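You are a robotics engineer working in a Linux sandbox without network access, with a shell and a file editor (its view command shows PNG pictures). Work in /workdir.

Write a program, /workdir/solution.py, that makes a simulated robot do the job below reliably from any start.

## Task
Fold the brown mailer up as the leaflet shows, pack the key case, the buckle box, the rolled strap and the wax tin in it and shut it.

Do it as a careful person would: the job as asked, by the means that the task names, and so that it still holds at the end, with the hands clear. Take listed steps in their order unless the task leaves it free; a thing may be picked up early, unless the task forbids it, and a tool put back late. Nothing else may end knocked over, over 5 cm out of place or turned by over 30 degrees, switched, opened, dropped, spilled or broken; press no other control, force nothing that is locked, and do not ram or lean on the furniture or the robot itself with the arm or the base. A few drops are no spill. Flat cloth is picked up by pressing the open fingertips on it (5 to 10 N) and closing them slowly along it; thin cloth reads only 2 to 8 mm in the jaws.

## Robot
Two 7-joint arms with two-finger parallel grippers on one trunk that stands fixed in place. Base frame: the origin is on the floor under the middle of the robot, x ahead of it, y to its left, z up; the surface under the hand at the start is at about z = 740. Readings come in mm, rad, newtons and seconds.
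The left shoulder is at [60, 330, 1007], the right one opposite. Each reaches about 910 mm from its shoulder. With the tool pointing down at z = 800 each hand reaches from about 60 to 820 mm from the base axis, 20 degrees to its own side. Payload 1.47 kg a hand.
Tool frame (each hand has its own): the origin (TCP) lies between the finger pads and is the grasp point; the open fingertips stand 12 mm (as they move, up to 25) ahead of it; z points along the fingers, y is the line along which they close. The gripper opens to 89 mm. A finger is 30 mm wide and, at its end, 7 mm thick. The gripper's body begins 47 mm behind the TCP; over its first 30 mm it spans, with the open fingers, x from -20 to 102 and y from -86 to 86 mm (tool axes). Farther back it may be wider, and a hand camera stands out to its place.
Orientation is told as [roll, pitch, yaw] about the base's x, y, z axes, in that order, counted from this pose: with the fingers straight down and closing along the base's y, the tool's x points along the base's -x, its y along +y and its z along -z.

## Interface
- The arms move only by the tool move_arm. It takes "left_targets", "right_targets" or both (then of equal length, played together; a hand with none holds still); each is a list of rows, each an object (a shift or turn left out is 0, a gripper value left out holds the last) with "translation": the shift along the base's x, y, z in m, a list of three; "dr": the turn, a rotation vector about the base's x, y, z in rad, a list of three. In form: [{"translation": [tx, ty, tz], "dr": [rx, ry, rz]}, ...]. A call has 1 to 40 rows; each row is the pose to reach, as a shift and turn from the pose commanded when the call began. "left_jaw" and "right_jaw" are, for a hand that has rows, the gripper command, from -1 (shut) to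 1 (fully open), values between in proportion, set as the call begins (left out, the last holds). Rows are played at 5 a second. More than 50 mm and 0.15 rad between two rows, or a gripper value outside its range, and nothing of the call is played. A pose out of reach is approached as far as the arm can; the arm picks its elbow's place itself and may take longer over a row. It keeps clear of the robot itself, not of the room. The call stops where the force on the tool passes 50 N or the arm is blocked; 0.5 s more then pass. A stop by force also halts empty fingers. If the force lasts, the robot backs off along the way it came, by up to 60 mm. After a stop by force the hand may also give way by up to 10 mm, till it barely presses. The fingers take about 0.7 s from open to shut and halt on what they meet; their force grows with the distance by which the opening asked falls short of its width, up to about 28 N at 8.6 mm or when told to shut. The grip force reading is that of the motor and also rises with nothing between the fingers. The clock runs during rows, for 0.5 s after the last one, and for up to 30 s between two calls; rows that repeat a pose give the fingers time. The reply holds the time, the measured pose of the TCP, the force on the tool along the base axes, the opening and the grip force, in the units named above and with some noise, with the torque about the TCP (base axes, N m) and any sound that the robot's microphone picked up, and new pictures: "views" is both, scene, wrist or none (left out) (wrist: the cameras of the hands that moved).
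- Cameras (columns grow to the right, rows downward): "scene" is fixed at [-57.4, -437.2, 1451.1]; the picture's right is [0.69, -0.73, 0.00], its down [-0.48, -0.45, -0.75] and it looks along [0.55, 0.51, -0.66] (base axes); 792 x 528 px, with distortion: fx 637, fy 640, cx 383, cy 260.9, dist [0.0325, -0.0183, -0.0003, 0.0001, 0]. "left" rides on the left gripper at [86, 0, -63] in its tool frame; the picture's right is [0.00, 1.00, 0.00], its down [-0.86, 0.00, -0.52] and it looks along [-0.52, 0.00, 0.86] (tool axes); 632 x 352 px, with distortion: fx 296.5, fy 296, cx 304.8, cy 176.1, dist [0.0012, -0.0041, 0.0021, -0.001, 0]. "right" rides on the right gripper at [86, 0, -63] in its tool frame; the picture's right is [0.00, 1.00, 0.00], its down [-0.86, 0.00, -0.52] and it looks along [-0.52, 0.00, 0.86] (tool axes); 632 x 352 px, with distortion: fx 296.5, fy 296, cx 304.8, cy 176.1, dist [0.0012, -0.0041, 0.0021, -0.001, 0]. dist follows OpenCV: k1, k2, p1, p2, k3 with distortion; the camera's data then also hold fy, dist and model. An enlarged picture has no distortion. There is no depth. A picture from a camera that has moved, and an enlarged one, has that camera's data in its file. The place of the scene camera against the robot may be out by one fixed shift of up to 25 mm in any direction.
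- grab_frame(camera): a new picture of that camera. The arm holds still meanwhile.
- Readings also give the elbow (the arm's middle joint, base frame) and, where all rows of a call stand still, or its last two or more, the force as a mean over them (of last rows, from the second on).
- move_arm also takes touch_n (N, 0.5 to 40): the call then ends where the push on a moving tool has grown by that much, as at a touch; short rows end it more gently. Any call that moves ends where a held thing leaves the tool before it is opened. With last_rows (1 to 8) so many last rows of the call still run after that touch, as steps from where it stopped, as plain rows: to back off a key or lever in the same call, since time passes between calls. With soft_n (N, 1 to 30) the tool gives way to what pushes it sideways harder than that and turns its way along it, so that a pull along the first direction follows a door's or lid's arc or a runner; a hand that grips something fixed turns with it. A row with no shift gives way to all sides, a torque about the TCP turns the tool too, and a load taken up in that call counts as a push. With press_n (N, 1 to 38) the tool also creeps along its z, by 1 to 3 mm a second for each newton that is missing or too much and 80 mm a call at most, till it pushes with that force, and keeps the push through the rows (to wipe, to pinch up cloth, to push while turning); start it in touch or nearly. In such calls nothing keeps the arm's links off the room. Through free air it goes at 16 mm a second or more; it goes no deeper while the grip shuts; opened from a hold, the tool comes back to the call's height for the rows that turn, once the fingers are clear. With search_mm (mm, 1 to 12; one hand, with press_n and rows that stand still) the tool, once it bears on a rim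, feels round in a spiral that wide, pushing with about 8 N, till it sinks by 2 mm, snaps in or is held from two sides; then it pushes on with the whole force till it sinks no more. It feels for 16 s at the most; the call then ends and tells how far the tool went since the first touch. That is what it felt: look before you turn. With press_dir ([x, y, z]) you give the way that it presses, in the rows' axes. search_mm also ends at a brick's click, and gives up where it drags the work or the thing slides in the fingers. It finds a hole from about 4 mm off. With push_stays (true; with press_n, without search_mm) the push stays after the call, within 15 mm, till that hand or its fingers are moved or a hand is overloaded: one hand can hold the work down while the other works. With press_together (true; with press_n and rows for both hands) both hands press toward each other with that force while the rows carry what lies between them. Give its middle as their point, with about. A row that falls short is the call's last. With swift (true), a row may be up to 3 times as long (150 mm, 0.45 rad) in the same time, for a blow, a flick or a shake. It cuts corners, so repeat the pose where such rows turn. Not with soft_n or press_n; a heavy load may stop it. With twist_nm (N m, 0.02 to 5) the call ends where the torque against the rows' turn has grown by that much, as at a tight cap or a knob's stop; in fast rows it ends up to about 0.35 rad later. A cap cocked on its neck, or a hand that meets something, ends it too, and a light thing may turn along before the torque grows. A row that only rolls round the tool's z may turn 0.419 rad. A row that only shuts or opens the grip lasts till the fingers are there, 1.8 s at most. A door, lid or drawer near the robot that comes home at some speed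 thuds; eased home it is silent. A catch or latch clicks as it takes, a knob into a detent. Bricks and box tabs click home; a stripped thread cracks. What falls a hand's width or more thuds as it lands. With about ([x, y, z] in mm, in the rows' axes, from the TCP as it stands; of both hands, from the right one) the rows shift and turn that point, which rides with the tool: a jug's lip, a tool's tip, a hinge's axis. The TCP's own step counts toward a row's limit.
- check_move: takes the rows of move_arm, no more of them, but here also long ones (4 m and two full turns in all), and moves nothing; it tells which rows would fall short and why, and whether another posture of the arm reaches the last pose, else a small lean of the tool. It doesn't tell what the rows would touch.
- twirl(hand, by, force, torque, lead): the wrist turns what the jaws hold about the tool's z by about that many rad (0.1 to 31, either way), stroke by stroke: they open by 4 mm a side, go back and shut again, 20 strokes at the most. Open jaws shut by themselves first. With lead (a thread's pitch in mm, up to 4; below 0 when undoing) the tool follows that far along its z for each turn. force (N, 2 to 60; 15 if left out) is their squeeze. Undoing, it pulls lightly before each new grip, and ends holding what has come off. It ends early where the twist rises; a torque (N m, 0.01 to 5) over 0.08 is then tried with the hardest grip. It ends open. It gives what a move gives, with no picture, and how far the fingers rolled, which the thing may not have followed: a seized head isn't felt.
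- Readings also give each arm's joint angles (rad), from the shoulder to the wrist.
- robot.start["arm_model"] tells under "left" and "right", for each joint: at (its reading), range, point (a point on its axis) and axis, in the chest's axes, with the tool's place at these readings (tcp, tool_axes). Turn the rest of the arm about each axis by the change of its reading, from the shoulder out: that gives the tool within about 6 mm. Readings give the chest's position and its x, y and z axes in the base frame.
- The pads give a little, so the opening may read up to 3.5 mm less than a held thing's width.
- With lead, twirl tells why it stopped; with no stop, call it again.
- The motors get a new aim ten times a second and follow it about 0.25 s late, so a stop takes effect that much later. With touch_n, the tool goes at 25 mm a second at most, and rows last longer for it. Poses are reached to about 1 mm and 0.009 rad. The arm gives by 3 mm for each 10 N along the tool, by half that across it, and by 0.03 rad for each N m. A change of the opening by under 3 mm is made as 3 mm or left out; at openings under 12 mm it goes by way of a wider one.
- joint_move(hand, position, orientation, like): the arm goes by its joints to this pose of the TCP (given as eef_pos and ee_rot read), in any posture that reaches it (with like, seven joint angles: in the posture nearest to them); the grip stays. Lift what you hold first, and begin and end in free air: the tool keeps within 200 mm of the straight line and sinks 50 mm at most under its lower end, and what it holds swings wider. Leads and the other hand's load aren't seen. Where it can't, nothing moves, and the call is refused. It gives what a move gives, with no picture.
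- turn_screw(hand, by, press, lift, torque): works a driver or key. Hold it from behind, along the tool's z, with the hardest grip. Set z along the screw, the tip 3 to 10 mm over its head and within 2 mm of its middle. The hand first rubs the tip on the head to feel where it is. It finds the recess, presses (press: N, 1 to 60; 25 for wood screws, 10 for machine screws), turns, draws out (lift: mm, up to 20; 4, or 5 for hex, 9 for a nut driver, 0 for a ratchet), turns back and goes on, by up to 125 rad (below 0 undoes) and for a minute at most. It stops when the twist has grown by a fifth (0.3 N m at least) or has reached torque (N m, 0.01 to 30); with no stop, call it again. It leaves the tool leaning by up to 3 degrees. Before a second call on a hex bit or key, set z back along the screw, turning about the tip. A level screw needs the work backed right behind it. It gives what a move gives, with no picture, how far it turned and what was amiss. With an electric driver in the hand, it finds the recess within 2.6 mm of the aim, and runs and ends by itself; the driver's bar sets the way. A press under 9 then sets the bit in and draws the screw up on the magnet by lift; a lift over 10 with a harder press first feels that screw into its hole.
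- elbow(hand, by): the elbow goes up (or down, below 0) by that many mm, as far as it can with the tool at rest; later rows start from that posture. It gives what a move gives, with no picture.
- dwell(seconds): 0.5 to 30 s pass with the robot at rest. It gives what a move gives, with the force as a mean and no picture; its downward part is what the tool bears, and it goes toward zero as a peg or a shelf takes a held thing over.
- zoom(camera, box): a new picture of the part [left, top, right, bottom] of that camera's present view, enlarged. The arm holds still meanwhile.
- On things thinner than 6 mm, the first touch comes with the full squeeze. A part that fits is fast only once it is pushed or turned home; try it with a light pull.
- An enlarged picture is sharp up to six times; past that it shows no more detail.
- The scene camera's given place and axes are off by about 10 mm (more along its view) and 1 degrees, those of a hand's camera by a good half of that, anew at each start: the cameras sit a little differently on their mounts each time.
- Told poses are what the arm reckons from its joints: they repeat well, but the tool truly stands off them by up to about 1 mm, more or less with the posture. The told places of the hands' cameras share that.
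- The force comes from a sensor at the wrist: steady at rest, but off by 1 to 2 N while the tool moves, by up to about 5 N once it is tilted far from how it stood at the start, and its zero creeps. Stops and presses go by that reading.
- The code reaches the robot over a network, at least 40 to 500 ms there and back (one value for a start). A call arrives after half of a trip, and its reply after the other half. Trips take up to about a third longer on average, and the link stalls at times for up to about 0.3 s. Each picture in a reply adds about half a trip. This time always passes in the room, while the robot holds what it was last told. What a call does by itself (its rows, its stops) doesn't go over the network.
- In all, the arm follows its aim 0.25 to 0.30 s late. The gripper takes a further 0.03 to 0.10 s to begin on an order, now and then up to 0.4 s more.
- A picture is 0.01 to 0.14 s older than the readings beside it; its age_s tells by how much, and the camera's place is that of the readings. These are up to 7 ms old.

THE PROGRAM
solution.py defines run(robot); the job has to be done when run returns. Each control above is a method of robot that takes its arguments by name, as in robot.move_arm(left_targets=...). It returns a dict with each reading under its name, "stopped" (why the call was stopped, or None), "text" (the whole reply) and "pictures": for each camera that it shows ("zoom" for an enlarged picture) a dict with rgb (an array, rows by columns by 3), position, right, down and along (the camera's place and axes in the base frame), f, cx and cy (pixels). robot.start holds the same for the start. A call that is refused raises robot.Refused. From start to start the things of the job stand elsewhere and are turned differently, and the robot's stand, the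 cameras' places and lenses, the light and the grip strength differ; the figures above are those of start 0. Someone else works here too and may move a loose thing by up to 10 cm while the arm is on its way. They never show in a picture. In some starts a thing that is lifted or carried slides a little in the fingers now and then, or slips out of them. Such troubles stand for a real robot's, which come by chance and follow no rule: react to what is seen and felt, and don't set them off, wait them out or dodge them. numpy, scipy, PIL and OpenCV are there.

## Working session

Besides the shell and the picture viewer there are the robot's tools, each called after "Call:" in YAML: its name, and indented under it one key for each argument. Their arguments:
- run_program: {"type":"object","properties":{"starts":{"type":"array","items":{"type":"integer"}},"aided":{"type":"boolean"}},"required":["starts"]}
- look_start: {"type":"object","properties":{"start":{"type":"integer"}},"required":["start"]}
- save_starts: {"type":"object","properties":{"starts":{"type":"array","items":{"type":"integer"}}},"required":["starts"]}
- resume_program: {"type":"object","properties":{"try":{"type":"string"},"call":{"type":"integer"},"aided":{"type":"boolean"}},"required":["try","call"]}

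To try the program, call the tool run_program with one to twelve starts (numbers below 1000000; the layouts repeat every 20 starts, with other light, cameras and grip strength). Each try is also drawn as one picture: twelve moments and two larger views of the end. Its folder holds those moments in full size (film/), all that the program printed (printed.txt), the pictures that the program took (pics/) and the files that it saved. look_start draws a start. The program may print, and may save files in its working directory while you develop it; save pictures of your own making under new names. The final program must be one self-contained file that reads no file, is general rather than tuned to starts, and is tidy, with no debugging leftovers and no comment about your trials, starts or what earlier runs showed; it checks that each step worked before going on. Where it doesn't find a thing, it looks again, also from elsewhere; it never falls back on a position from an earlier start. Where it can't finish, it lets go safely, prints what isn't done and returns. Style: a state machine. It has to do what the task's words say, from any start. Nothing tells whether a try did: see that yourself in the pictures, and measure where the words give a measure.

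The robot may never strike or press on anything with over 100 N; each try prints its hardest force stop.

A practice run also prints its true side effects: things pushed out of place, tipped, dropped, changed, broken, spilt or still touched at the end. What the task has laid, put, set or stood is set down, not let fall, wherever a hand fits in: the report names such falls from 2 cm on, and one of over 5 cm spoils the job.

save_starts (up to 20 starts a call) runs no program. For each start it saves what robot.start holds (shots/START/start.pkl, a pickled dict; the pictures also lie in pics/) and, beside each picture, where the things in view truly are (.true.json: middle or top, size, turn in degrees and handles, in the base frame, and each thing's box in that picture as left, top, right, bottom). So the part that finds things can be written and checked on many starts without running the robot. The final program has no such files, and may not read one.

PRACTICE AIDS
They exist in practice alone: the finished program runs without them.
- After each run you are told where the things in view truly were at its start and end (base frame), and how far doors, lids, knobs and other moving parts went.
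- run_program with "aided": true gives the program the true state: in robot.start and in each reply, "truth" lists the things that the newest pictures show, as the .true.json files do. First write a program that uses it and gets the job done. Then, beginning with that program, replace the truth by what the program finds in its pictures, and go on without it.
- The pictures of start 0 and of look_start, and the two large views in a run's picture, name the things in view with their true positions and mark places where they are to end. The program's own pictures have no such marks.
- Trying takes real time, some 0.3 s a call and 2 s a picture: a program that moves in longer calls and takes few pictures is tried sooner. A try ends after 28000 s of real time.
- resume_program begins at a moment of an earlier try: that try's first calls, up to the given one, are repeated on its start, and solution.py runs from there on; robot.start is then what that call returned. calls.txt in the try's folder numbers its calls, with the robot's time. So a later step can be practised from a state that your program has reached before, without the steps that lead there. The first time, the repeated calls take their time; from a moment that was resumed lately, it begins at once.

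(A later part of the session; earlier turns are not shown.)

```bash
cd /workdir; cat dev/fake.py; cat dev/view.py; cat dev/aim.py; cat dev/lib0.py; cat dev/tip.py; cat dev/ortho.py
```

```text
import sys,pickle,json,glob,os
G={}; exec(open('/workdir/solution.py').read(),G); globals().update({k:v for k,v in G.items() if k[:2]!='__'})
class Fake:
    fake=True
    class Refused(Exception): pass
    def __init__(s,n,log=None):
        s.start=pickle.load(open(f'/workdir/shots/{n}/start.pkl','rb')); D={}
        for f in glob.glob(f'/workdir/shots/{n}/pics/*.true.json'):
            for t in json.load(open(f))['things']: D[t['name']]=t
        s.start['truth']=list(D.values()); s.r=dict(s.start); s.r.pop('pictures')
        if log:
            e=log; s.r.update({k:v for k,v in e.items() if k in s.r}); s.r['truth']=[e['box']]+list(e['things'].values())+[dict(name=k,now=v) for k,v in e['ang'].items()]
        s.m={h:ArmModel(s.start,h) for h in HAND}; s.q={h:np.array(s.r[HAND[h]+'_joint angles']) for h in HAND}
        s.start.update(s.r); s.cmd={h:Pose(s.r[HAND[h]+'_eef_pos'],Rotation.from_euler('xyz',s.r[HAND[h]+'_ee_rot']).as_matrix()@TOOL_DOWN) for h in HAND}; s.trace=[]
    want={}; tag=''; had=None; snaps=[]
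    def snap(s,part=1.0):
        if s.had is None: s.had={t['name']:t['now'] for t in s.start['truth'] if 'now' in t}; s.had={tname(k):v for k,v in s.had.items()}
        b=[t for t in s.r['truth'] if t['name']=='brown mailer'][0]; F=level_pose(b['centre'][0],b['centre'][1],740,b['yaw']+90).inverse()
        ang={k:v+(s.want.get(k,v)-v)*part for k,v in s.had.items()}
        if part==1.0: s.had=ang
        return ang,F
    def reply(s,text=''):
        ang,F=s.snap(); s.r['truth']=[t for t in s.r['truth'] if 'now' not in t]+[dict(name=k,now=v) for k,v in ang.items()]
        for h in HAND:
            n=HAND[h]; s.r[n+'_eef_pos']=s.cmd[h].p.tolist(); s.r[n+'_ee_rot']=Rotation.from_matrix(s.cmd[h].R@TOOL_DOWN).as_euler('xyz').tolist(); s.r[n+'_joint angles']=s.q[h].tolist()
        s.r['text']=text; return dict(s.r)
    def ik(s,h,goal):
        m=s.m[h]; q=s.q[h]
        for i in range(25):
            t,J=m.forward(q); e=np.append((goal.p-t.p)/300,Rotation.from_matrix(goal.R@t.R.T).as_rotvec())
            if np.linalg.norm(e)<1e-3: break
            d=J.T@np.linalg.solve(J@J.T+1e-3*np.eye(6),e); q=np.clip(q+d*min(1,.2/np.abs(d).max()),m.range[:,0],m.range[:,1])
        s.q[h]=q; return 300*np.linalg.norm(e)
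    def move_arm(s,**k):
        text=''; P={h:[s.cmd[h]] for h in HAND}; s.calls=getattr(s,'calls',0)+1
        for h in HAND:
            rows=k.get(HAND[h]+'_targets')
            if not rows: continue
            assert len(rows)<=40; p0=s.cmd[h]; prev=p0; n=len(rows)
            if HAND[h]+'_jaw' in k: s.r[HAND[h]+'_gripper_width']=(k[HAND[h]+'_jaw']+1)*44.5
            for i,r in enumerate(rows):
                g=Pose(p0.p+1000*np.array(r['translation']),Rotation.from_rotvec(r['dr']).as_matrix()@p0.R)
                assert np.linalg.norm(g.p-prev.p)<=50 and Rotation.from_matrix(g.R@prev.R.T).magnitude()<=.15,(i,g.p-prev.p,Rotation.from_matrix(g.R@prev.R.T).magnitude()); prev=g
                P[h].append(g); e=s.ik(h,g); s.trace.append((h,s.q[h].copy()))
                if e>3 and not text: text=f"{HAND[h]} hand out of reach row {i} by {e:.0f} q={np.round(s.q[h],2).tolist()}"
            s.cmd[h]=prev
        s.r['t']+=n*.2+.7
        for i in sorted(set(list(range(n,0,-max(1,n//5))))):
            ang,F=s.snap(i/n*0.99999); s.snaps.append((s.spy.n+1,s.tag,i,ang,[(F@P[h][min(i,len(P[h])-1)],s.r[HAND[h]+'_gripper_width']) for h in HAND]))
        return s.reply(text)
    def joint_move(s,hand,position,orientation,like):
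        h=LEFT if hand=='left' else RIGHT; s.q[h]=np.array(like); s.cmd[h]=Pose(position,Rotation.from_euler('xyz',orientation).as_matrix()@TOOL_DOWN); e=s.ik(h,s.cmd[h]); s.r['t']+=6
        return s.reply(f'{hand} hand out of reach {e:.0f}' if e>3 else '')
    def dwell(s,seconds): s.r['t']+=seconds; return s.reply()
    def zoom(s,**k): return dict(s.reply(),pictures={})
    grab_frame=zoom
if __name__=='__main__':
    log=None
    if len(sys.argv)>3: log={e['n']:e for e in pickle.load(open(sorted(glob.glob('/workdir/runs/%s*'%sys.argv[2]))[-1]+'/log.pkl','rb'))}[int(sys.argv[3])]
    os.makedirs('/workdir/fake',exist_ok=True); os.chdir('/workdir/fake')
    f=Fake(int(sys.argv[1]),log)
    oi=Spy.__init__
    def ni(s,r): oi(s,r); s.quiet=True; s.short=-5; r.spy=s
    Spy.__init__=ni
    Arms.bearing=lambda self,side,pose,force:pose
    G['run'](f)
    for h in HAND:
        Q=np.array([q for k,q in f.trace if k==h])
        if len(Q): print(HAND[h],'min',np.round(Q.min(0),1).tolist(),'max',np.round(Q.max(0),1).tolist())
    print('t',round(f.r['t']))
    if not os.environ.get('NOC'):
        V={'__name__':'v'}; exec(open('/workdir/dev/view.py').read(),V); worst={}; lim=float(os.environ.get('LIM',3))
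        for n,tag,i,ang,H in f.snaps:
            W=worst.setdefault((n,tag),{})
            for nm,(T,w) in zip('LR',H):
                if T.p[2]<330:
                    for d,k,p in V['near'](T,w,ang,lim):
                        key=(nm,k.rstrip('-1'),p.replace('left','l').replace('right','r')); W[key]=min(W.get(key,(99,0)),(float(d),i))
            if np.linalg.norm(H[0][0].p-H[1][0].p)<350:
                g=V['handgap'](*H[0],*H[1])
                if g[0]<15: key=('LR',g[1].rstrip('-1'),g[2].rstrip('-1')); W[key]=min(W.get(key,(99,0)),(float(g[0]),i))
        prev={}
        for (n,tag),W in worst.items():
            L=[f"{k[0]}.{k[1]}/{k[2]} {v[0]:.0f}@{v[1]}" for k,v in sorted(W.items(),key=lambda kv:kv[1]) if k[1]!='plate' or k[0]=='LR' or os.environ.get('PL') if k not in prev or abs(prev[k][0]-v[0])>.5]
            prev=W
            if L: print(n,tag,'; '.join(L[:7]))
    if os.environ.get('Q'):
        for h in os.environ['Q']:
            h={'L':'left','R':'right'}[h]; p=None
            for e in f.spy.log:
                q=np.round(e[h+'_joint angles'],1)
                if p is None or np.abs(q-p).max()>.35: print(h[0],e['n'],e['tag'],e['what'][:5],q.tolist()); p=q
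import sys,glob,pickle
exec(open('/workdir/src/a_geom.py').read()); exec(open('/workdir/dev/dbg.py').read())
def boxmesh(lo,hi,T=Pose()):
    c=np.array([[x,y,z] for x in(lo[0],hi[0]) for y in(lo[1],hi[1]) for z in(lo[2],hi[2])],float)
    return [T(c[list(f)]) for f in((0,1,3,2),(4,6,7,5),(0,4,5,1),(2,3,7,6),(0,2,6,4),(1,5,7,3))]
def bar(a,b,hx,hy):
    z=unit(b-a); y=unit(np.cross(z,X)) if abs(z[0])<.9 else Y; x=np.cross(y,z)
    return (vec(-hx,-hy,0),vec(hx,hy,np.linalg.norm(b-a)),Pose(a,np.column_stack([x,y,z])))
def handboxes(w):
    t=tip_reach(w); B={}
    ky=np.interp(w,[0,30,60,89],[46,62,74,80]); kz=np.interp(w,[0,30,60,89],[-52,-57,-65,-78])
    for s in(1,-1):
        f=lambda a,b:(min(s*a,s*b),max(s*a,s*b))
        y=f(w/2,w/2+7); B['plate%d'%s]=(vec(-15.5,y[0],t-42),vec(15.5,y[1],t),Pose())
        y=f(w/2+7,w/2+13); B['rib%d'%s]=(vec(-8.5,y[0],t-46),vec(8.5,y[1],t-8),Pose())
        B['link%d'%s]=bar(vec(0,s*(w/2+9),t-46),vec(0,s*ky,kz),9,8)
        B['knuck%d'%s]=bar(vec(0,s*ky,kz+5),vec(0,s*35,-88),9,8)
        B['inlink%d'%s]=bar(vec(0,s*(w/2+9),t-46),vec(0,s*20,-72),17,7)
    B['palm']=(vec(-22,-30,-80),vec(22,30,-50),Pose())
    B['body']=(vec(-37,-48,-150),vec(37,48,-80),Pose())
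    B['blackbox']=(vec(-60,-25,-140),vec(-30,25,-80),Pose())
    B['camera']=bar(vec(86,0,-63),vec(99,0,-85),21,21)
    B['bracket']=bar(vec(90,0,-85),vec(35,0,-125),10,10)
    B['wrist']=(vec(-42,-42,-300),vec(42,42,-150),Pose())
    return B
def panelpts(name,ang,d=4):
    o=np.array(PANELS[name][3],float); lo=o.min(0); hi=o.max(0)
    G=np.stack(np.meshgrid(np.arange(lo[0],hi[0],d),np.arange(lo[1],hi[1],d)),-1).reshape(-1,2)
    G=G[[cv2.pointPolygonTest(o.astype(np.float32),tuple(map(float,g)),False)>=0 for g in G]]
    E=np.concatenate([np.linspace(a,b,int(np.linalg.norm(b-a)/2)+2) for a,b in zip(o,np.roll(o,-1,0))])
    P=np.concatenate([G,E]); return np.c_[P,np.full(len(P),1.5)]
_pp={}
def sdf(P,b):
    q=b[2].inverse()(P); d=np.abs(q-(b[0]+b[1])/2)-(b[1]-b[0])/2
    return np.linalg.norm(np.maximum(d,0),axis=1)+np.minimum(d.max(1),0)
def near(T,w,ang,lim=8):
    out=[]; B=handboxes(w); Ti=T.inverse()
    for n in PANELS:
        if n not in _pp: _pp[n]=panelpts(n,ang)
        P=(Ti@folded(n,ang))(_pp[n]); ds={k:sdf(P,b).min()-1.5 for k,b in B.items()}
        for k,d in ds.items():
            if d<lim: out.append((round(d,1),k,n))
    for k,b in B.items():
        z=min(f[:,2].min() for f in boxmesh(b[0],b[1],T@b[2]))
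        if z<lim: out.append((round(z,1),k,'table'))
    return sorted(out)
def handgap(T1,w1,T2,w2):
    best=(1e9,)
    for k,b in handboxes(w1).items():
        g=np.stack(np.meshgrid(*[np.linspace(b[0][i],b[1][i],5) for i in range(3)]),-1).reshape(-1,3); P=(T2.inverse()@T1@b[2])(g)
        for k2,b2 in handboxes(w2).items(): best=min(best,(round(sdf(P,b2).min(),1),k,k2))
    return best
def render(ang,hands,views=('front','side','top'),S=420,s=1.0,at=(0,0,80),floor=Pose(),items=()):
    F=[]
    for n,(p,_,_,o) in PANELS.items():
        T=floor@folded(n,ang); o=np.array(o,float); col=(200,160,110) if 'ear' not in n else (225,140,80)
        if 'inner' in n or 'top' in n: col=(215,195,110)
        for z in(0,3): F.append((T(np.c_[o,np.full(len(o),z)]),col))
        for a,b in zip(o,np.roll(o,-1,0)): F.append((T([[*a,0],[*b,0],[*b,3],[*a,3]]),(120,90,50)))
    for T,w,col in hands:
        for k,b in handboxes(w).items(): F+=[(f,col) for f in boxmesh(b[0],b[1],T@b[2])]
    for T,sz in items: F+=[(f,(220,60,60)) for f in boxmesh(-sz/2,sz/2,T)]
    out=[]
    for v in views:
        r,u={'front':(-Y,Z),'side':(X,Z),'top':(-Y,X),'iso':(unit(vec(.6,-.8,0)),unit(vec(.45,.34,.8))),'iso2':(unit(vec(-.6,-.8,0)),unit(vec(.45,-.34,.8)))}[v]; u=unit(u-(u@r)*r); d=np.cross(u,r)
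        im=np.full((S,S,3),245,np.uint8); zb=np.full((S,S),1e9)
        for P,col in F:
            q=P-np.array(at,float); uv=np.c_[S/2+s*q@r,S/2-s*q@u]; dep=q@d
            n=np.cross(P-P.mean(0),np.roll(P,-1,0)-P.mean(0)).sum(0); n/=np.linalg.norm(n)+1e-9
            if abs(n@d)<1e-3: continue
            x0,y0=np.clip(np.floor(uv.min(0)).astype(int),0,S); x1,y1=np.clip(np.ceil(uv.max(0)).astype(int)+1,0,S)
            if x1<=x0 or y1<=y0: continue
            m=np.zeros((y1-y0,x1-x0),np.uint8); pp=np.round((uv-[x0,y0])*8).astype(np.int32); cv2.fillPoly(m,[pp],1,shift=3); cv2.polylines(m,[pp],True,2,shift=3)
            yy,xx=np.mgrid[y0:y1,x0:x1]; z=dep[0]-((xx-uv[0,0])/s*(n@r)-(yy-uv[0,1])/s*(n@u))/(n@d); z=np.clip(z,dep.min(),dep.max())
            k=(m>0)&(z<zb[y0:y1,x0:x1]); zb[y0:y1,x0:x1][k]=z[k]; sh=.65+.35*abs(n@unit(vec(.3,.5,.8)))
            im[y0:y1,x0:x1][k]=np.array(col)*sh; im[y0:y1,x0:x1][k&(m==2)]=np.array(col)*.45
        if v in('front','side'): y=int(S/2+s*at[2]); cv2.line(im,(0,y),(S,y),(0,120,0),1)
        cv2.putText(im,v,(4,S-6),0,.4,(0,0,0),1); out.append(im)
    return np.hstack(out)
def state(e):
    b=e['box']; F=level_pose(b['centre'][0],b['centre'][1],740,b['yaw']+90); H=[]
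    for h,col in(('left',(110,140,230)),('right',(120,200,130))):
        T=F.inverse()@Pose(e[h+'_eef_pos'],Rotation.from_euler('xyz',e[h+'_ee_rot']).as_matrix()@TOOL_DOWN); H.append((T,e[h+'_gripper_width'],col))
    return F,H
if __name__=='__main__':
    a=sys.argv[1:]; kw={}
    while a and '=' in a[0]: k,v=a.pop(0).split('='); kw[k]=v if k=='run' else eval(v) if k!='views' else v.split(',')
    r=str(kw.pop('run','')); run='/workdir/fake' if r=='f' else sorted(glob.glob('/workdir/runs/%s*'%r))[-1]; log={e['n']:e for e in pickle.load(open(run+'/log.pkl','rb'))}
    ims=[]
    for n in map(int,a):
        e=log[n]; F,H=state(e)
        print(n,e['tag'],{k:v for k,v in e['ang'].items() if abs(v)>1})
        for h,(T,w,c) in zip('LR',H): print('  ',h,'tip',T(vec(0,0,tip_reach(w))),[(float(d),k,p) for d,k,p in near(T,w,e['ang'],4)][:7])
        print('   gap',handgap(*H[0][:2],*H[1][:2]))
        it=[(F.inverse()@level_pose(*t['centre'],t['yaw']),np.array(t['size'])) for k,t in e['things'].items() if 'size' in t and 'centre' in t and len(t['size'])==3]
        im=render(e['ang'],H,items=it,**kw); cv2.putText(im,f"{n} {e['tag']}",(4,14),0,.5,(200,0,0),1); ims.append(im)
    per=max(1,1400//ims[0].shape[1])
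    while len(ims)%per: ims.append(ims[0]*0)
    Image.fromarray(np.vstack([np.hstack(ims[i:i+per]) for i in range(0,len(ims),per)])).save('/workdir/pics/v.png')
import sys,glob,pickle,numpy as np
run=sorted(glob.glob('/workdir/runs/%s*'%sys.argv[1]))[-1]; e={e['n']:e for e in pickle.load(open(run+'/log.pkl','rb'))}[int(sys.argv[2])]
print('AIM=',{h:(np.array(p).tolist(),np.array(R).tolist()) for h,(p,R) in e['cmd'].items()})
print('''def take_aim(robot,A):
    if getattr(robot.r,'fake',0) is True: return
    for s,h in HAND.items(): A.aim[s]=robot.cmd[h]=Pose(AIM[h][0],np.array(AIM[h][1]))
''')
import numpy as np, cv2, pickle
from scipy.spatial.transform import Rotation as Rot, Slerp
from PIL import Image
np.set_printoptions(precision=1, suppress=True, linewidth=200)
R0=np.diag([-1.,1,-1])
def rx(a): return Rot.from_euler('x',a,degrees=True).as_matrix()
def ry(a): return Rot.from_euler('y',a,degrees=True).as_matrix()
def rz(a): return Rot.from_euler('z',a,degrees=True).as_matrix()
def V(*a): return np.array(a,float)
def rot_of(e): return Rot.from_euler('xyz',e).as_matrix()@R0
def split(h,p,R):
    ax=np.cross(V(0,0,-1),R[:,2]); n=np.linalg.norm(ax)
    sw=ax/max(n,1e-12)*np.arctan2(n,-R[2,2])
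    Y=Rot.from_rotvec(-sw).as_matrix()@R@R0.T; yaw=np.arctan2(Y[1,0],Y[0,0])
    sg=1 if h=='left' else -1
    hd=np.arctan2(p[1]-330*sg,p[0]-60)
    return sw,hd+sg*((sg*(yaw-hd)+0.25)%(2*np.pi)-0.25)
class Bot:
    def __init__(s,robot):
        s.r=robot; s.last=robot.start; s.n=0
        s.cmd={h:(np.array(robot.start[h+'_eef_pos'],float),rot_of(robot.start[h+'_ee_rot'])) for h in('left','right')}
    def meas(s,h): return np.array(s.last[h+'_eef_pos'],float),rot_of(s.last[h+'_ee_rot'])
    def sync(s,h): s.cmd[h]=s.meas(h)
    def play(s,paths,jaws={},**kw):
        n=len(next(iter(paths.values())))
        for i in range(0,n,40):
            a=dict(kw)
            if i+40<n: a.pop('views',None)
            for h,P in paths.items():
                p0,Q0=s.cmd[h]
                a[h+'_targets']=[{'translation':((p-p0)/1000).tolist(),'dr':Rot.from_matrix(Q@Q0.T).as_rotvec().tolist()} for p,Q in P[i:i+40]]
                if h in jaws: a[h+'_jaw']=float(np.clip(jaws[h]/89*2-1,-1,1))
            s.last=s.r.move_arm(**a); s.n+=1
            for l in s.last['text'].split('\n'):
                if 'reach' in l or 'short' in l or 'clear' in l: print('  !!',s.n,l)
            if s.last['stopped']:
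                print('STOP',s.n,s.last['stopped'])
                for h in paths: s.sync(h)
                break
            for h,P in paths.items():
                s.cmd[h]=P[i:i+40][-1]
                if h+' hand out of reach' in s.last['text'] and np.linalg.norm(s.meas(h)[0]-s.cmd[h][0])>2: s.sync(h)
        return s.last
    def go(s,step=40,rstep=0.13,jaws={},hold=0,**kw):
        """left=/right= : list of (p,R) waypoints (same count)"""
        W={h:kw.pop(h) for h in('left','right') if h in kw}
        W={h:([w] if isinstance(w,tuple) else w) for h,w in W.items()}
        cur={h:s.cmd[h] for h in W}; paths={h:[] for h in W}
        for k in range(len(next(iter(W.values())))):
            n=1
            tg={h:(np.array(W[h][k][0],float) if W[h][k][0] is not None else cur[h][0], W[h][k][1] if W[h][k][1] is not None else cur[h][1]) for h in W}
            dec={h:(split(h,*cur[h]),split(h,*tg[h])) for h in W}
            for h in W:
                (s0,y0),(s1,y1)=dec[h]
                n=max(n,int(np.ceil(np.linalg.norm(tg[h][0]-cur[h][0])/step-1e-6)),int(np.ceil(np.hypot(np.linalg.norm(s1-s0),y1-y0)/rstep-1e-6)))
            for h in W:
                (s0,y0),(s1,y1)=dec[h]
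                for i in range(1,n+1):
                    f=i/n
                    paths[h].append((cur[h][0]+(tg[h][0]-cur[h][0])*f,Rot.from_rotvec(s0+(s1-s0)*f).as_matrix()@rz(np.degrees(y0+(y1-y0)*f))@R0))
            cur=tg
        for h in W: paths[h]+=[paths[h][-1]]*hold
        return s.play(paths,jaws,**kw)
    def zoom(s,cam,box,name):
        p=s.r.zoom(camera=cam,box=[int(b) for b in box])['pictures']['zoom']; s.n+=1
        Image.fromarray(p['rgb']).save(name+'.png'); pickle.dump(p,open(name+'.pkl','wb')); return p
    def grab(s,cam,name=None):
        r=s.r.grab_frame(camera=cam); s.n+=1; s.lastpic=r
        p=r['pictures'][cam]
        if name: Image.fromarray(p['rgb']).save(name+'.png'); pickle.dump(p,open(name+'.pkl','wb'))
        return p
def project(p,P):
    d=np.asarray(P,float)-p['position']; z=d@p['along']; x=d@p['right']/z; y=d@p['down']/z
    if 'dist' in p:
        k1,k2,p1,p2,k3=p['dist']; r2=x*x+y*y; g=1+k1*r2+k2*r2**2+k3*r2**3
        x,y=x*g+2*p1*x*y+p2*(r2+2*x*x), y*g+p1*(r2+2*y*y)+2*p2*x*y
    return np.stack([p['f']*x+p['cx'],p.get('fy',p['f'])*y+p['cy']],-1)
def truth(r): return {t['name'].replace('brown mailer ',''):t for t in r.get('truth',[])}
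def angs(r):
    T=truth(r); s=''
    if 'brown mailer' in T: t=T['brown mailer']; s=f"{t['centre']} yaw {t['yaw']} tilt {t['tilt']} | "
    return s+' '.join(f"{''.join(w[0] for w in k.split()).upper() if k!='lid' else 'LID'}={t['now']:.0f}" for k,t in T.items() if 'now' in t)
def show(b,tag):
    r=b.last
    M=getattr(b,'M',np.eye(3)); print(f"[{b.n}] t={r['t']:.0f} {tag}: L",np.array(r.get('left_mean force',r['left_force']))@M,'R',np.array(r.get('right_mean force',r['right_force']))@M,angs(r), [l for l in r['text'].split('\n') if 'sound' in l or 'heard' in l])
class Kin:
    def __init__(s,start,h):
        m=start['arm_model'][h]; s.h=h
        C=np.array(start['chest axes'],float).T; o=np.array(start['chest position'],float)
        s.at=np.array(m['at']); s.rng=np.array(m['range'])
        s.pt=np.array(m['point'])@C.T+o; s.ax=np.array(m['axis'])@C.T; s.ax/=np.linalg.norm(s.ax,axis=1)[:,None]
        s.tcp=C@np.array(m['tcp'])+o; s.R=Rot.from_matrix(C@np.array(m['tool_axes']).T).as_matrix()
        s.K=np.array([[[0,-a[2],a[1]],[a[2],0,-a[0]],[-a[1],a[0],0]] for a in s.ax]); s.K2=s.K@s.K
    def fk(s,q):
        R=np.eye(3); t=np.zeros(3); P=np.zeros((7,3)); A=np.zeros((7,3)); d=q-s.at
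        E=np.eye(3)+np.sin(d)[:,None,None]*s.K+(1-np.cos(d))[:,None,None]*s.K2
        for i in range(7):
            P[i]=R@s.pt[i]+t; A[i]=R@s.ax[i]
            t=t+R@(s.pt[i]-E[i]@s.pt[i]); R=R@E[i]
        return R@s.tcp+t,R@s.R,P,A
    def ik(s,p,Q,q,pref=None,it=60,margin=0.05):
        q=np.array(q,float); w=V(0,0,1,0,.3,0,0)
        for k in range(it):
            t,R,P,A=s.fk(q)
            e=np.concatenate([(p-t)/300,Rot.from_matrix(Q@R.T).as_rotvec()])
            J=np.concatenate([np.cross(A,t-P)/300,A],1).T
            Ji=J.T@np.linalg.inv(J@J.T+1e-4*np.eye(6))
            dq=Ji@e
            if pref is not None and k<it-8: dq+=(np.eye(7)-Ji@J)@(w*(pref-q))*0.7
            m=np.abs(dq).max()
            if m<1e-4: break
            q=np.clip(q+dq*min(1,.4/m),s.rng[:,0]+margin,s.rng[:,1]-margin)
        t,R,P,A=s.fk(q)
        return q,np.linalg.norm(p-t)+300*Rot.from_matrix(Q@R.T).magnitude()
    def posture(s,p,Q):
        w=p-Q[:,2]*250-s.pt[0]; hd=np.arctan2(w[1],w[0])*s.ax[0,2]
        best=None
        for q7 in (-2,0,2):
            q,e=s.ik(p,Q,V(hd,0,0,1.4,0,1.3,q7),np.zeros(7))
            c=e+abs(q[2])+abs(q[4])
            if best is None or c<best[0]: best=(c,q,e)
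        return best[1:]
def jmove(b,h,pose):
    if not hasattr(b,'kin'): b.kin={k:Kin(b.r.start,k) for k in('left','right')}
    q,e=b.kin[h].posture(*pose)
    t0=b.last['t']
    b.last=b.r.joint_move(hand=h,position=pose[0].tolist(),orientation=Rot.from_matrix(pose[1]@R0.T).as_euler('xyz').tolist(),like=q.tolist()); b.n+=1
    print('jmove',h,np.round(q,2).tolist(),round(e,1),b.last[h+'_joint angles'],b.last['stopped'],round(b.last['t']-t0,1))
    b.cmd[h]=pose if not b.last['stopped'] else b.meas(h)
def tipz(w): return float(np.interp(w,[0,20,30,45,60,70,80,89],[24.6,25.4,25.1,23.7,21.2,18.9,15.8,12.2]))
import sys,glob,pickle
exec(open('/workdir/src/a_geom.py').read()); exec(open('/workdir/dev/dbg.py').read())
run=sorted(glob.glob('/workdir/runs/%s*'%sys.argv[1]))[-1]; log={e['n']:e for e in pickle.load(open(run+'/log.pkl','rb'))}
for n in map(int,sys.argv[3:]):
    e=log[n]; b=e['box']; F=level_pose(b['centre'][0],b['centre'][1],740,b['yaw']+90)
    for h in {'L':['left'],'R':['right'],'B':['left','right']}[sys.argv[2]]:
        T=F.inverse()@Pose(e[h+'_eef_pos'],Rotation.from_euler('xyz',e[h+'_ee_rot']).as_matrix()@TOOL_DOWN); w=e[h+'_gripper_width']
        print(n,h[0],'w',w,'ff',e[h+'_finger_force'],'tips',T(vec(0,w/2,tip_reach(w))),T(vec(0,-w/2,tip_reach(w))),'z',np.round(T.R[:,2],2).tolist(),'F',np.array(e[h+'_force'])@F.R,'M',np.round(np.array(e[h+'_moment'])@F.R,2).tolist())
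import sys; sys.path.insert(0,'/workdir/dev')
from lib0 import *
import glob
def ortho(p,c,psi,z,X,Y,s):
    # image: rows = -X (lid at top), cols = -Y
    xs=np.arange(X[1],X[0],-1/s); ys=np.arange(Y[1],Y[0],-1/s)
    G=np.stack(np.meshgrid(xs,ys,indexing='ij'),-1)
    P=np.concatenate([G,np.zeros(G.shape[:2]+(1,))],-1)@rz(psi).T+V(c[0],c[1],z)
    uv=project(p,P).astype(np.float32)
    return cv2.remap(p['rgb'],uv[...,0],uv[...,1],cv2.INTER_CUBIC)
def grid(im,X,Y,s,st=20):
    im=im.copy()
    for x in range(int(np.ceil(X[0]/st))*st,X[1],st):
        r=int((X[1]-x)*s); ov=im.copy(); cv2.line(ov,(0,r),(im.shape[1],r),(255,255,255),1); im=cv2.addWeighted(im,.8,ov,.2,0); cv2.putText(im,str(x),(2,r),0,.4,(255,255,0),1)
    for y in range(int(np.ceil(Y[0]/st))*st,Y[1],st):
        r=int((Y[1]-y)*s); ov=im.copy(); cv2.line(ov,(r,0),(r,im.shape[0]),(255,255,255),1); im=cv2.addWeighted(im,.8,ov,.2,0); cv2.putText(im,str(y),(r-10,12),0,.4,(255,255,0),1)
    return im
if __name__=='__main__':
    X=(-150,330);Y=(-260,260);s=3
    acc=0;w=0
    for f in sorted(glob.glob('runs/003_start4/z??.pkl')):
        p=pickle.load(open(f,'rb')); im=ortho(p,(400,254),2,743,X,Y,s).astype(float); m=cv2.erode((im.sum(2)>0).astype(np.uint8),np.ones((7,7)))[...,None]
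        acc=acc+im*m; w=w+m
    im=(acc/np.maximum(w,1)).astype(np.uint8)
    Image.fromarray(grid(im,X,Y,s)).save('pics/ortho.png')
```

```bash
cd /workdir; ls runs/046_start11 runs/046_start11/film runs/046_start11/pics | head -60; ls shots/11 shots/11/pics; cat shots/11/pics/000_scene.true.json | head -c 3000
```

```text
runs/046_start11:
calls.txt
film
film.png
log.pkl
printed.txt
solution.py

runs/046_start11/film:
00_351s.png
01_372s.png
02_372s.png
03_392s.png
04_414s.png
05_414s.png
06_436s.png
07_436s.png
08_460s.png
09_486s.png
10_486s.png
11_486s.png
shots/11:
pics
start.pkl

shots/11/pics:
000_left.json
000_left.png
000_left.true.json
000_right.json
000_right.png
000_right.true.json
000_scene.json
000_scene.png
000_scene.true.json
{"time_s": 0.0, "things": [{"name": "brown mailer", "centre": [425.0, 232.0, 741.0], "size": [206.0, 128.0, 3.0], "yaw": -107.0, "tilt": 0, "foot_top_z": [740.0, 743.0], "box": [394, 291, 498, 402]}, {"name": "key case", "centre": [456.0, -230.0, 758.0], "size": [75.0, 50.0, 19.0], "yaw": 82.0, "tilt": 0, "foot_top_z": [749.0, 768.0], "box": [404, 176, 430, 198]}, {"name": "brown mailer inside", "top": [428.0, 231.0, 743.0], "size": [162.0, 101.0], "yaw": -107.0}, {"name": "buckle box", "centre": [547.0, -245.0, 759.0], "size": [60.0, 40.0, 20.0], "yaw": 82.0, "tilt": 0, "foot_top_z": [749.0, 769.0], "box": [367, 172, 388, 194]}, {"name": "rolled strap", "centre": [560.0, -149.0, 759.0], "size": [52.0, 52.0, 20.0], "yaw": 82.0, "tilt": 0, "foot_top_z": [749.0, 769.0], "box": [359, 195, 383, 216]}, {"name": "wax tin", "centre": [470.0, -130.0, 758.0], "size": [44.0, 44.0, 18.0], "yaw": 82.0, "tilt": 0, "foot_top_z": [749.0, 767.0], "box": [403, 202, 423, 219]}, {"name": "spares board", "centre": [513.0, -195.0, 744.0], "size": [180.0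, 190.0, 9.0], "yaw": 82.0, "tilt": 0, "foot_top_z": [740.0, 749.0], "box": [344, 176, 436, 226]}, {"name": "brown mailer back wall", "centre": [516.0, 203.0, 741.0], "moves": "turns", "axis": [-0.3, -0.95, 0.0], "pivot": [486.0, 213.0, 741.0], "now": -0.0, "shut_open": [90.0, 0.0], "box": [355, 285, 425, 379]}, {"name": "brown mailer right outer wall", "centre": [384.0, 103.0, 741.0], "moves": "turns", "axis": [-0.95, 0.3, 0.0], "pivot": [394.0, 133.0, 741.0], "now": 0.0, "shut_open": [90.0, 0.0], "box": [426, 270, 502, 306]}, {"name": "brown mailer front wall", "centre": [334.0, 261.0, 741.0], "moves": "turns", "axis": [0.3, 0.95, 0.0], "pivot": [364.0, 251.0, 741.0], "now": 0.0, "shut_open": [90.0, 0.0], "box": [479, 308, 534, 412]}, {"name": "brown mailer right back ear", "centre": [476.0, 81.0, 741.0], "handles": [[465.0, 60.0, 741.0]], "moves": "turns", "axis": [-0.95, 0.3, 0.0], "pivot": [486.0, 108.0, 741.0], "now": 0.0, "shut_open": [90.0, 0.0], "box": [394, 267, 431, 292]}, {"name": "brown mailer right front ear", "centre": [296.0, 138.0, 741.0], "handles": [[293.0, 114.0, 741.0]], "moves": "turns", "axis": [-0.95, 0.3, 0.0], "pivot": [303.0, 166.0, 741.0], "now": -0.0, "shut_open": [90.0, 0.0], "box": [499, 286, 533, 314]}, {"name": "brown mailer right wall top", "centre": [374.0, 70.0, 741.0], "moves": "turns", "axis": [-0.95, 0.3, 0.0], "pivot": [375.0, 73.0, 741.0], "now": 0.0, "shut_open": [90.0, 0.0], "box": [436, 268, 501, 283]}, {"name": "brown mailer left outer wall", "centre": [465.0, 361.0, 741.0], "moves": "turns", "axis": [0.95, -0.3, 0.0], "pivot": [456.0, 331.0, 741.0], "now": 0.0, "shut_open": [90.0, 0.0], "box": [380, 380, 479, 440]}, {"name": "brown mailer right inner wall", "centre": [363.0, 37.0, 741.0], "handles": [[356.0, 15.0, 741.0]], "moves":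 "turns", "axis": [-0.95, 0.3, 0.0], "pivot": [373.0, 67.0, 741.0], "now": 0.0, "shut_open": [90.0, 0.0], "box": [437, 249, 503, 281]}, {"name": ls: cannot access 'runs/046_start11/pics': No such file or directory
```

View /workdir/runs/046_start11/film.png

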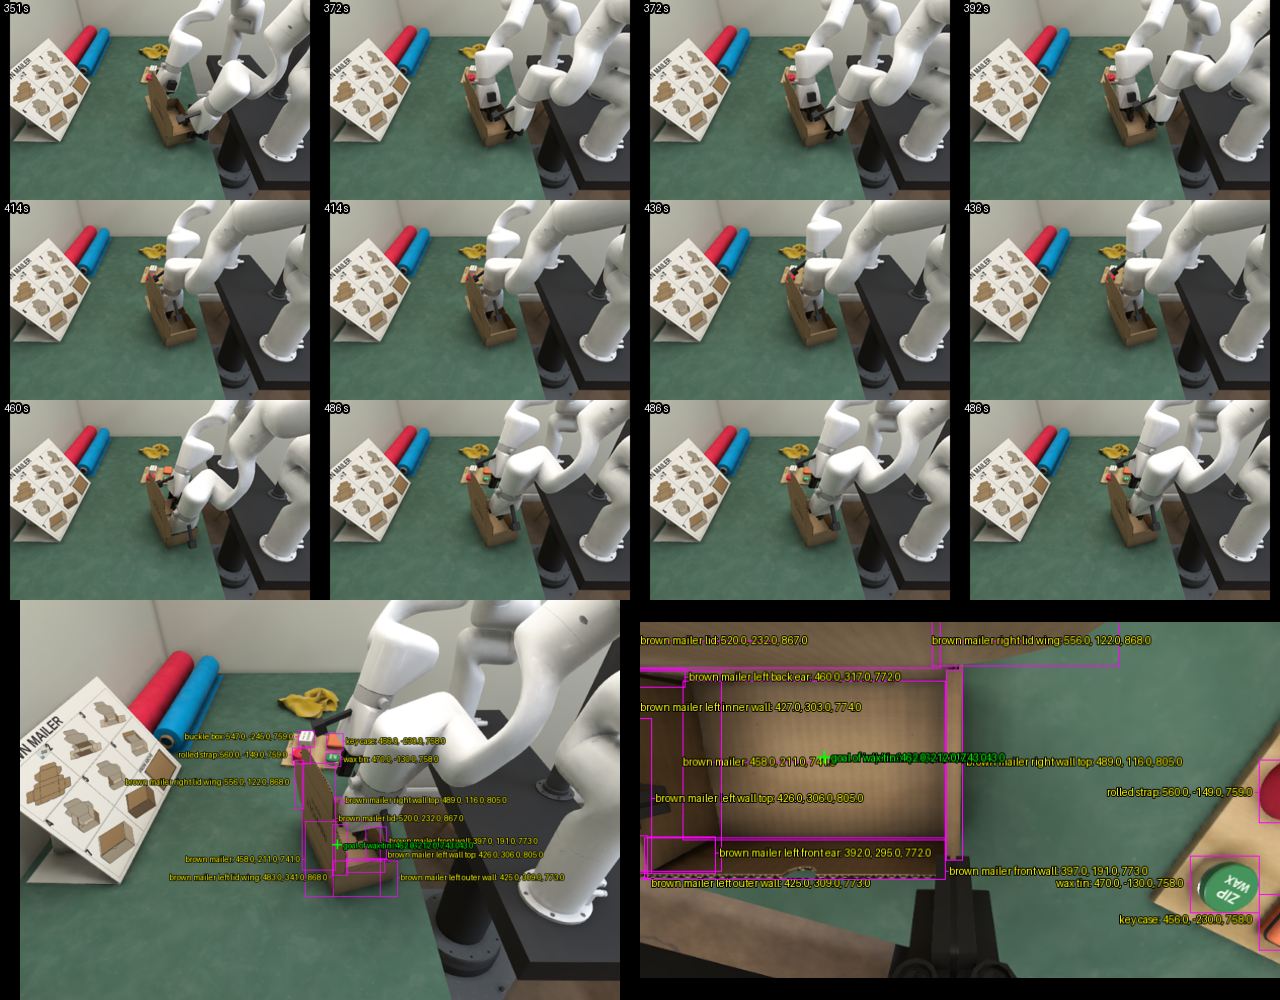

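```bash
cd /workdir; ls pics; tail -20 runs/046_start11/printed.txt; tail -5 runs/046_start11/calls.txt
```

```text
grip.png
leaf.png
m0.png
m1.png
m2.png
m3.png
ortho.png
over.png
v.png
    [88.1, 87.8, 89.8, 98.9, 52.9] 34.4 1.5
39 t463 down L[-1 -0 24]w0 R[0 2 2]w26 (459,211,-0) 18/0 RI=61
    [88.1, 87.8, 89.7, 98.8, 61.0] 26.0 0.7
40 t466 down L[-1 -0 24]w0 R[1 2 1]w16 (459,211,-0) 18/0 RT=74 RI=97
    [88.1, 87.8, 89.4, 74.4, 97.1] 16.1 24.7
41 t468 down L[-1 -0 24]w0 R[1 -2 -1]w10 (459,211,0) 18/0 RT=71 RI=109
    [87.6, 87.4, 90.0, 71.0, 109.1] 9.6 25.0
42 t471 down L[-1 -0 23]w0 R[-4 -3 6]w10 (459,211,-0) 18/0 
    [87.6, 87.5, 90.1, 71.2, 109.0] 9.6 25.2
43 t472 down L[-1 -0 24]w0 R[-0 0 -0]w30 (459,211,-0) 18/0 RT=77 RI=102
    [87.7, 87.5, 89.7, 76.9, 102.3] 30.4 0.0
    [87.8, 87.5, 89.7, 77.5, 101.7] 30.4 0.1
47 t478 down L[-1 0 24]w0 R[-1 0 15]w0 (459,211,-0) 18/0 front=89 back=89 RT=83 RI=97 heard: click, click
48 t479 down L[-0 -1 22]w0 R[1 1 21]w0 (459,211,-0) 18/0 RT=88 RI=92
    [89.4, 89.4, 90.0, 88.3, 91.5] 0.0 19.1
    [89.4, 89.4, 90.0, 88.6, 91.5] 0.0 19.1
50 t484 down L[-1 0 24]w0 R[-0 0 -0]w0 (459,211,-0) 18/0 
    [89.4, 89.4, 89.6, 88.6, 90.7] 0.0 18.7
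51 t486 down L[-1 -1 -1]w0 R[-0 0 -0]w0 (458,211,-0) 18/0 
    [89.4, 89.4, 89.6, 88.6, 90.7] 0.0 18.7
192 478.2 s move_arm
193 479.4 s move_arm
194 482.0 s dwell
195 483.7 s move_arm
196 485.7 s move_arm
```

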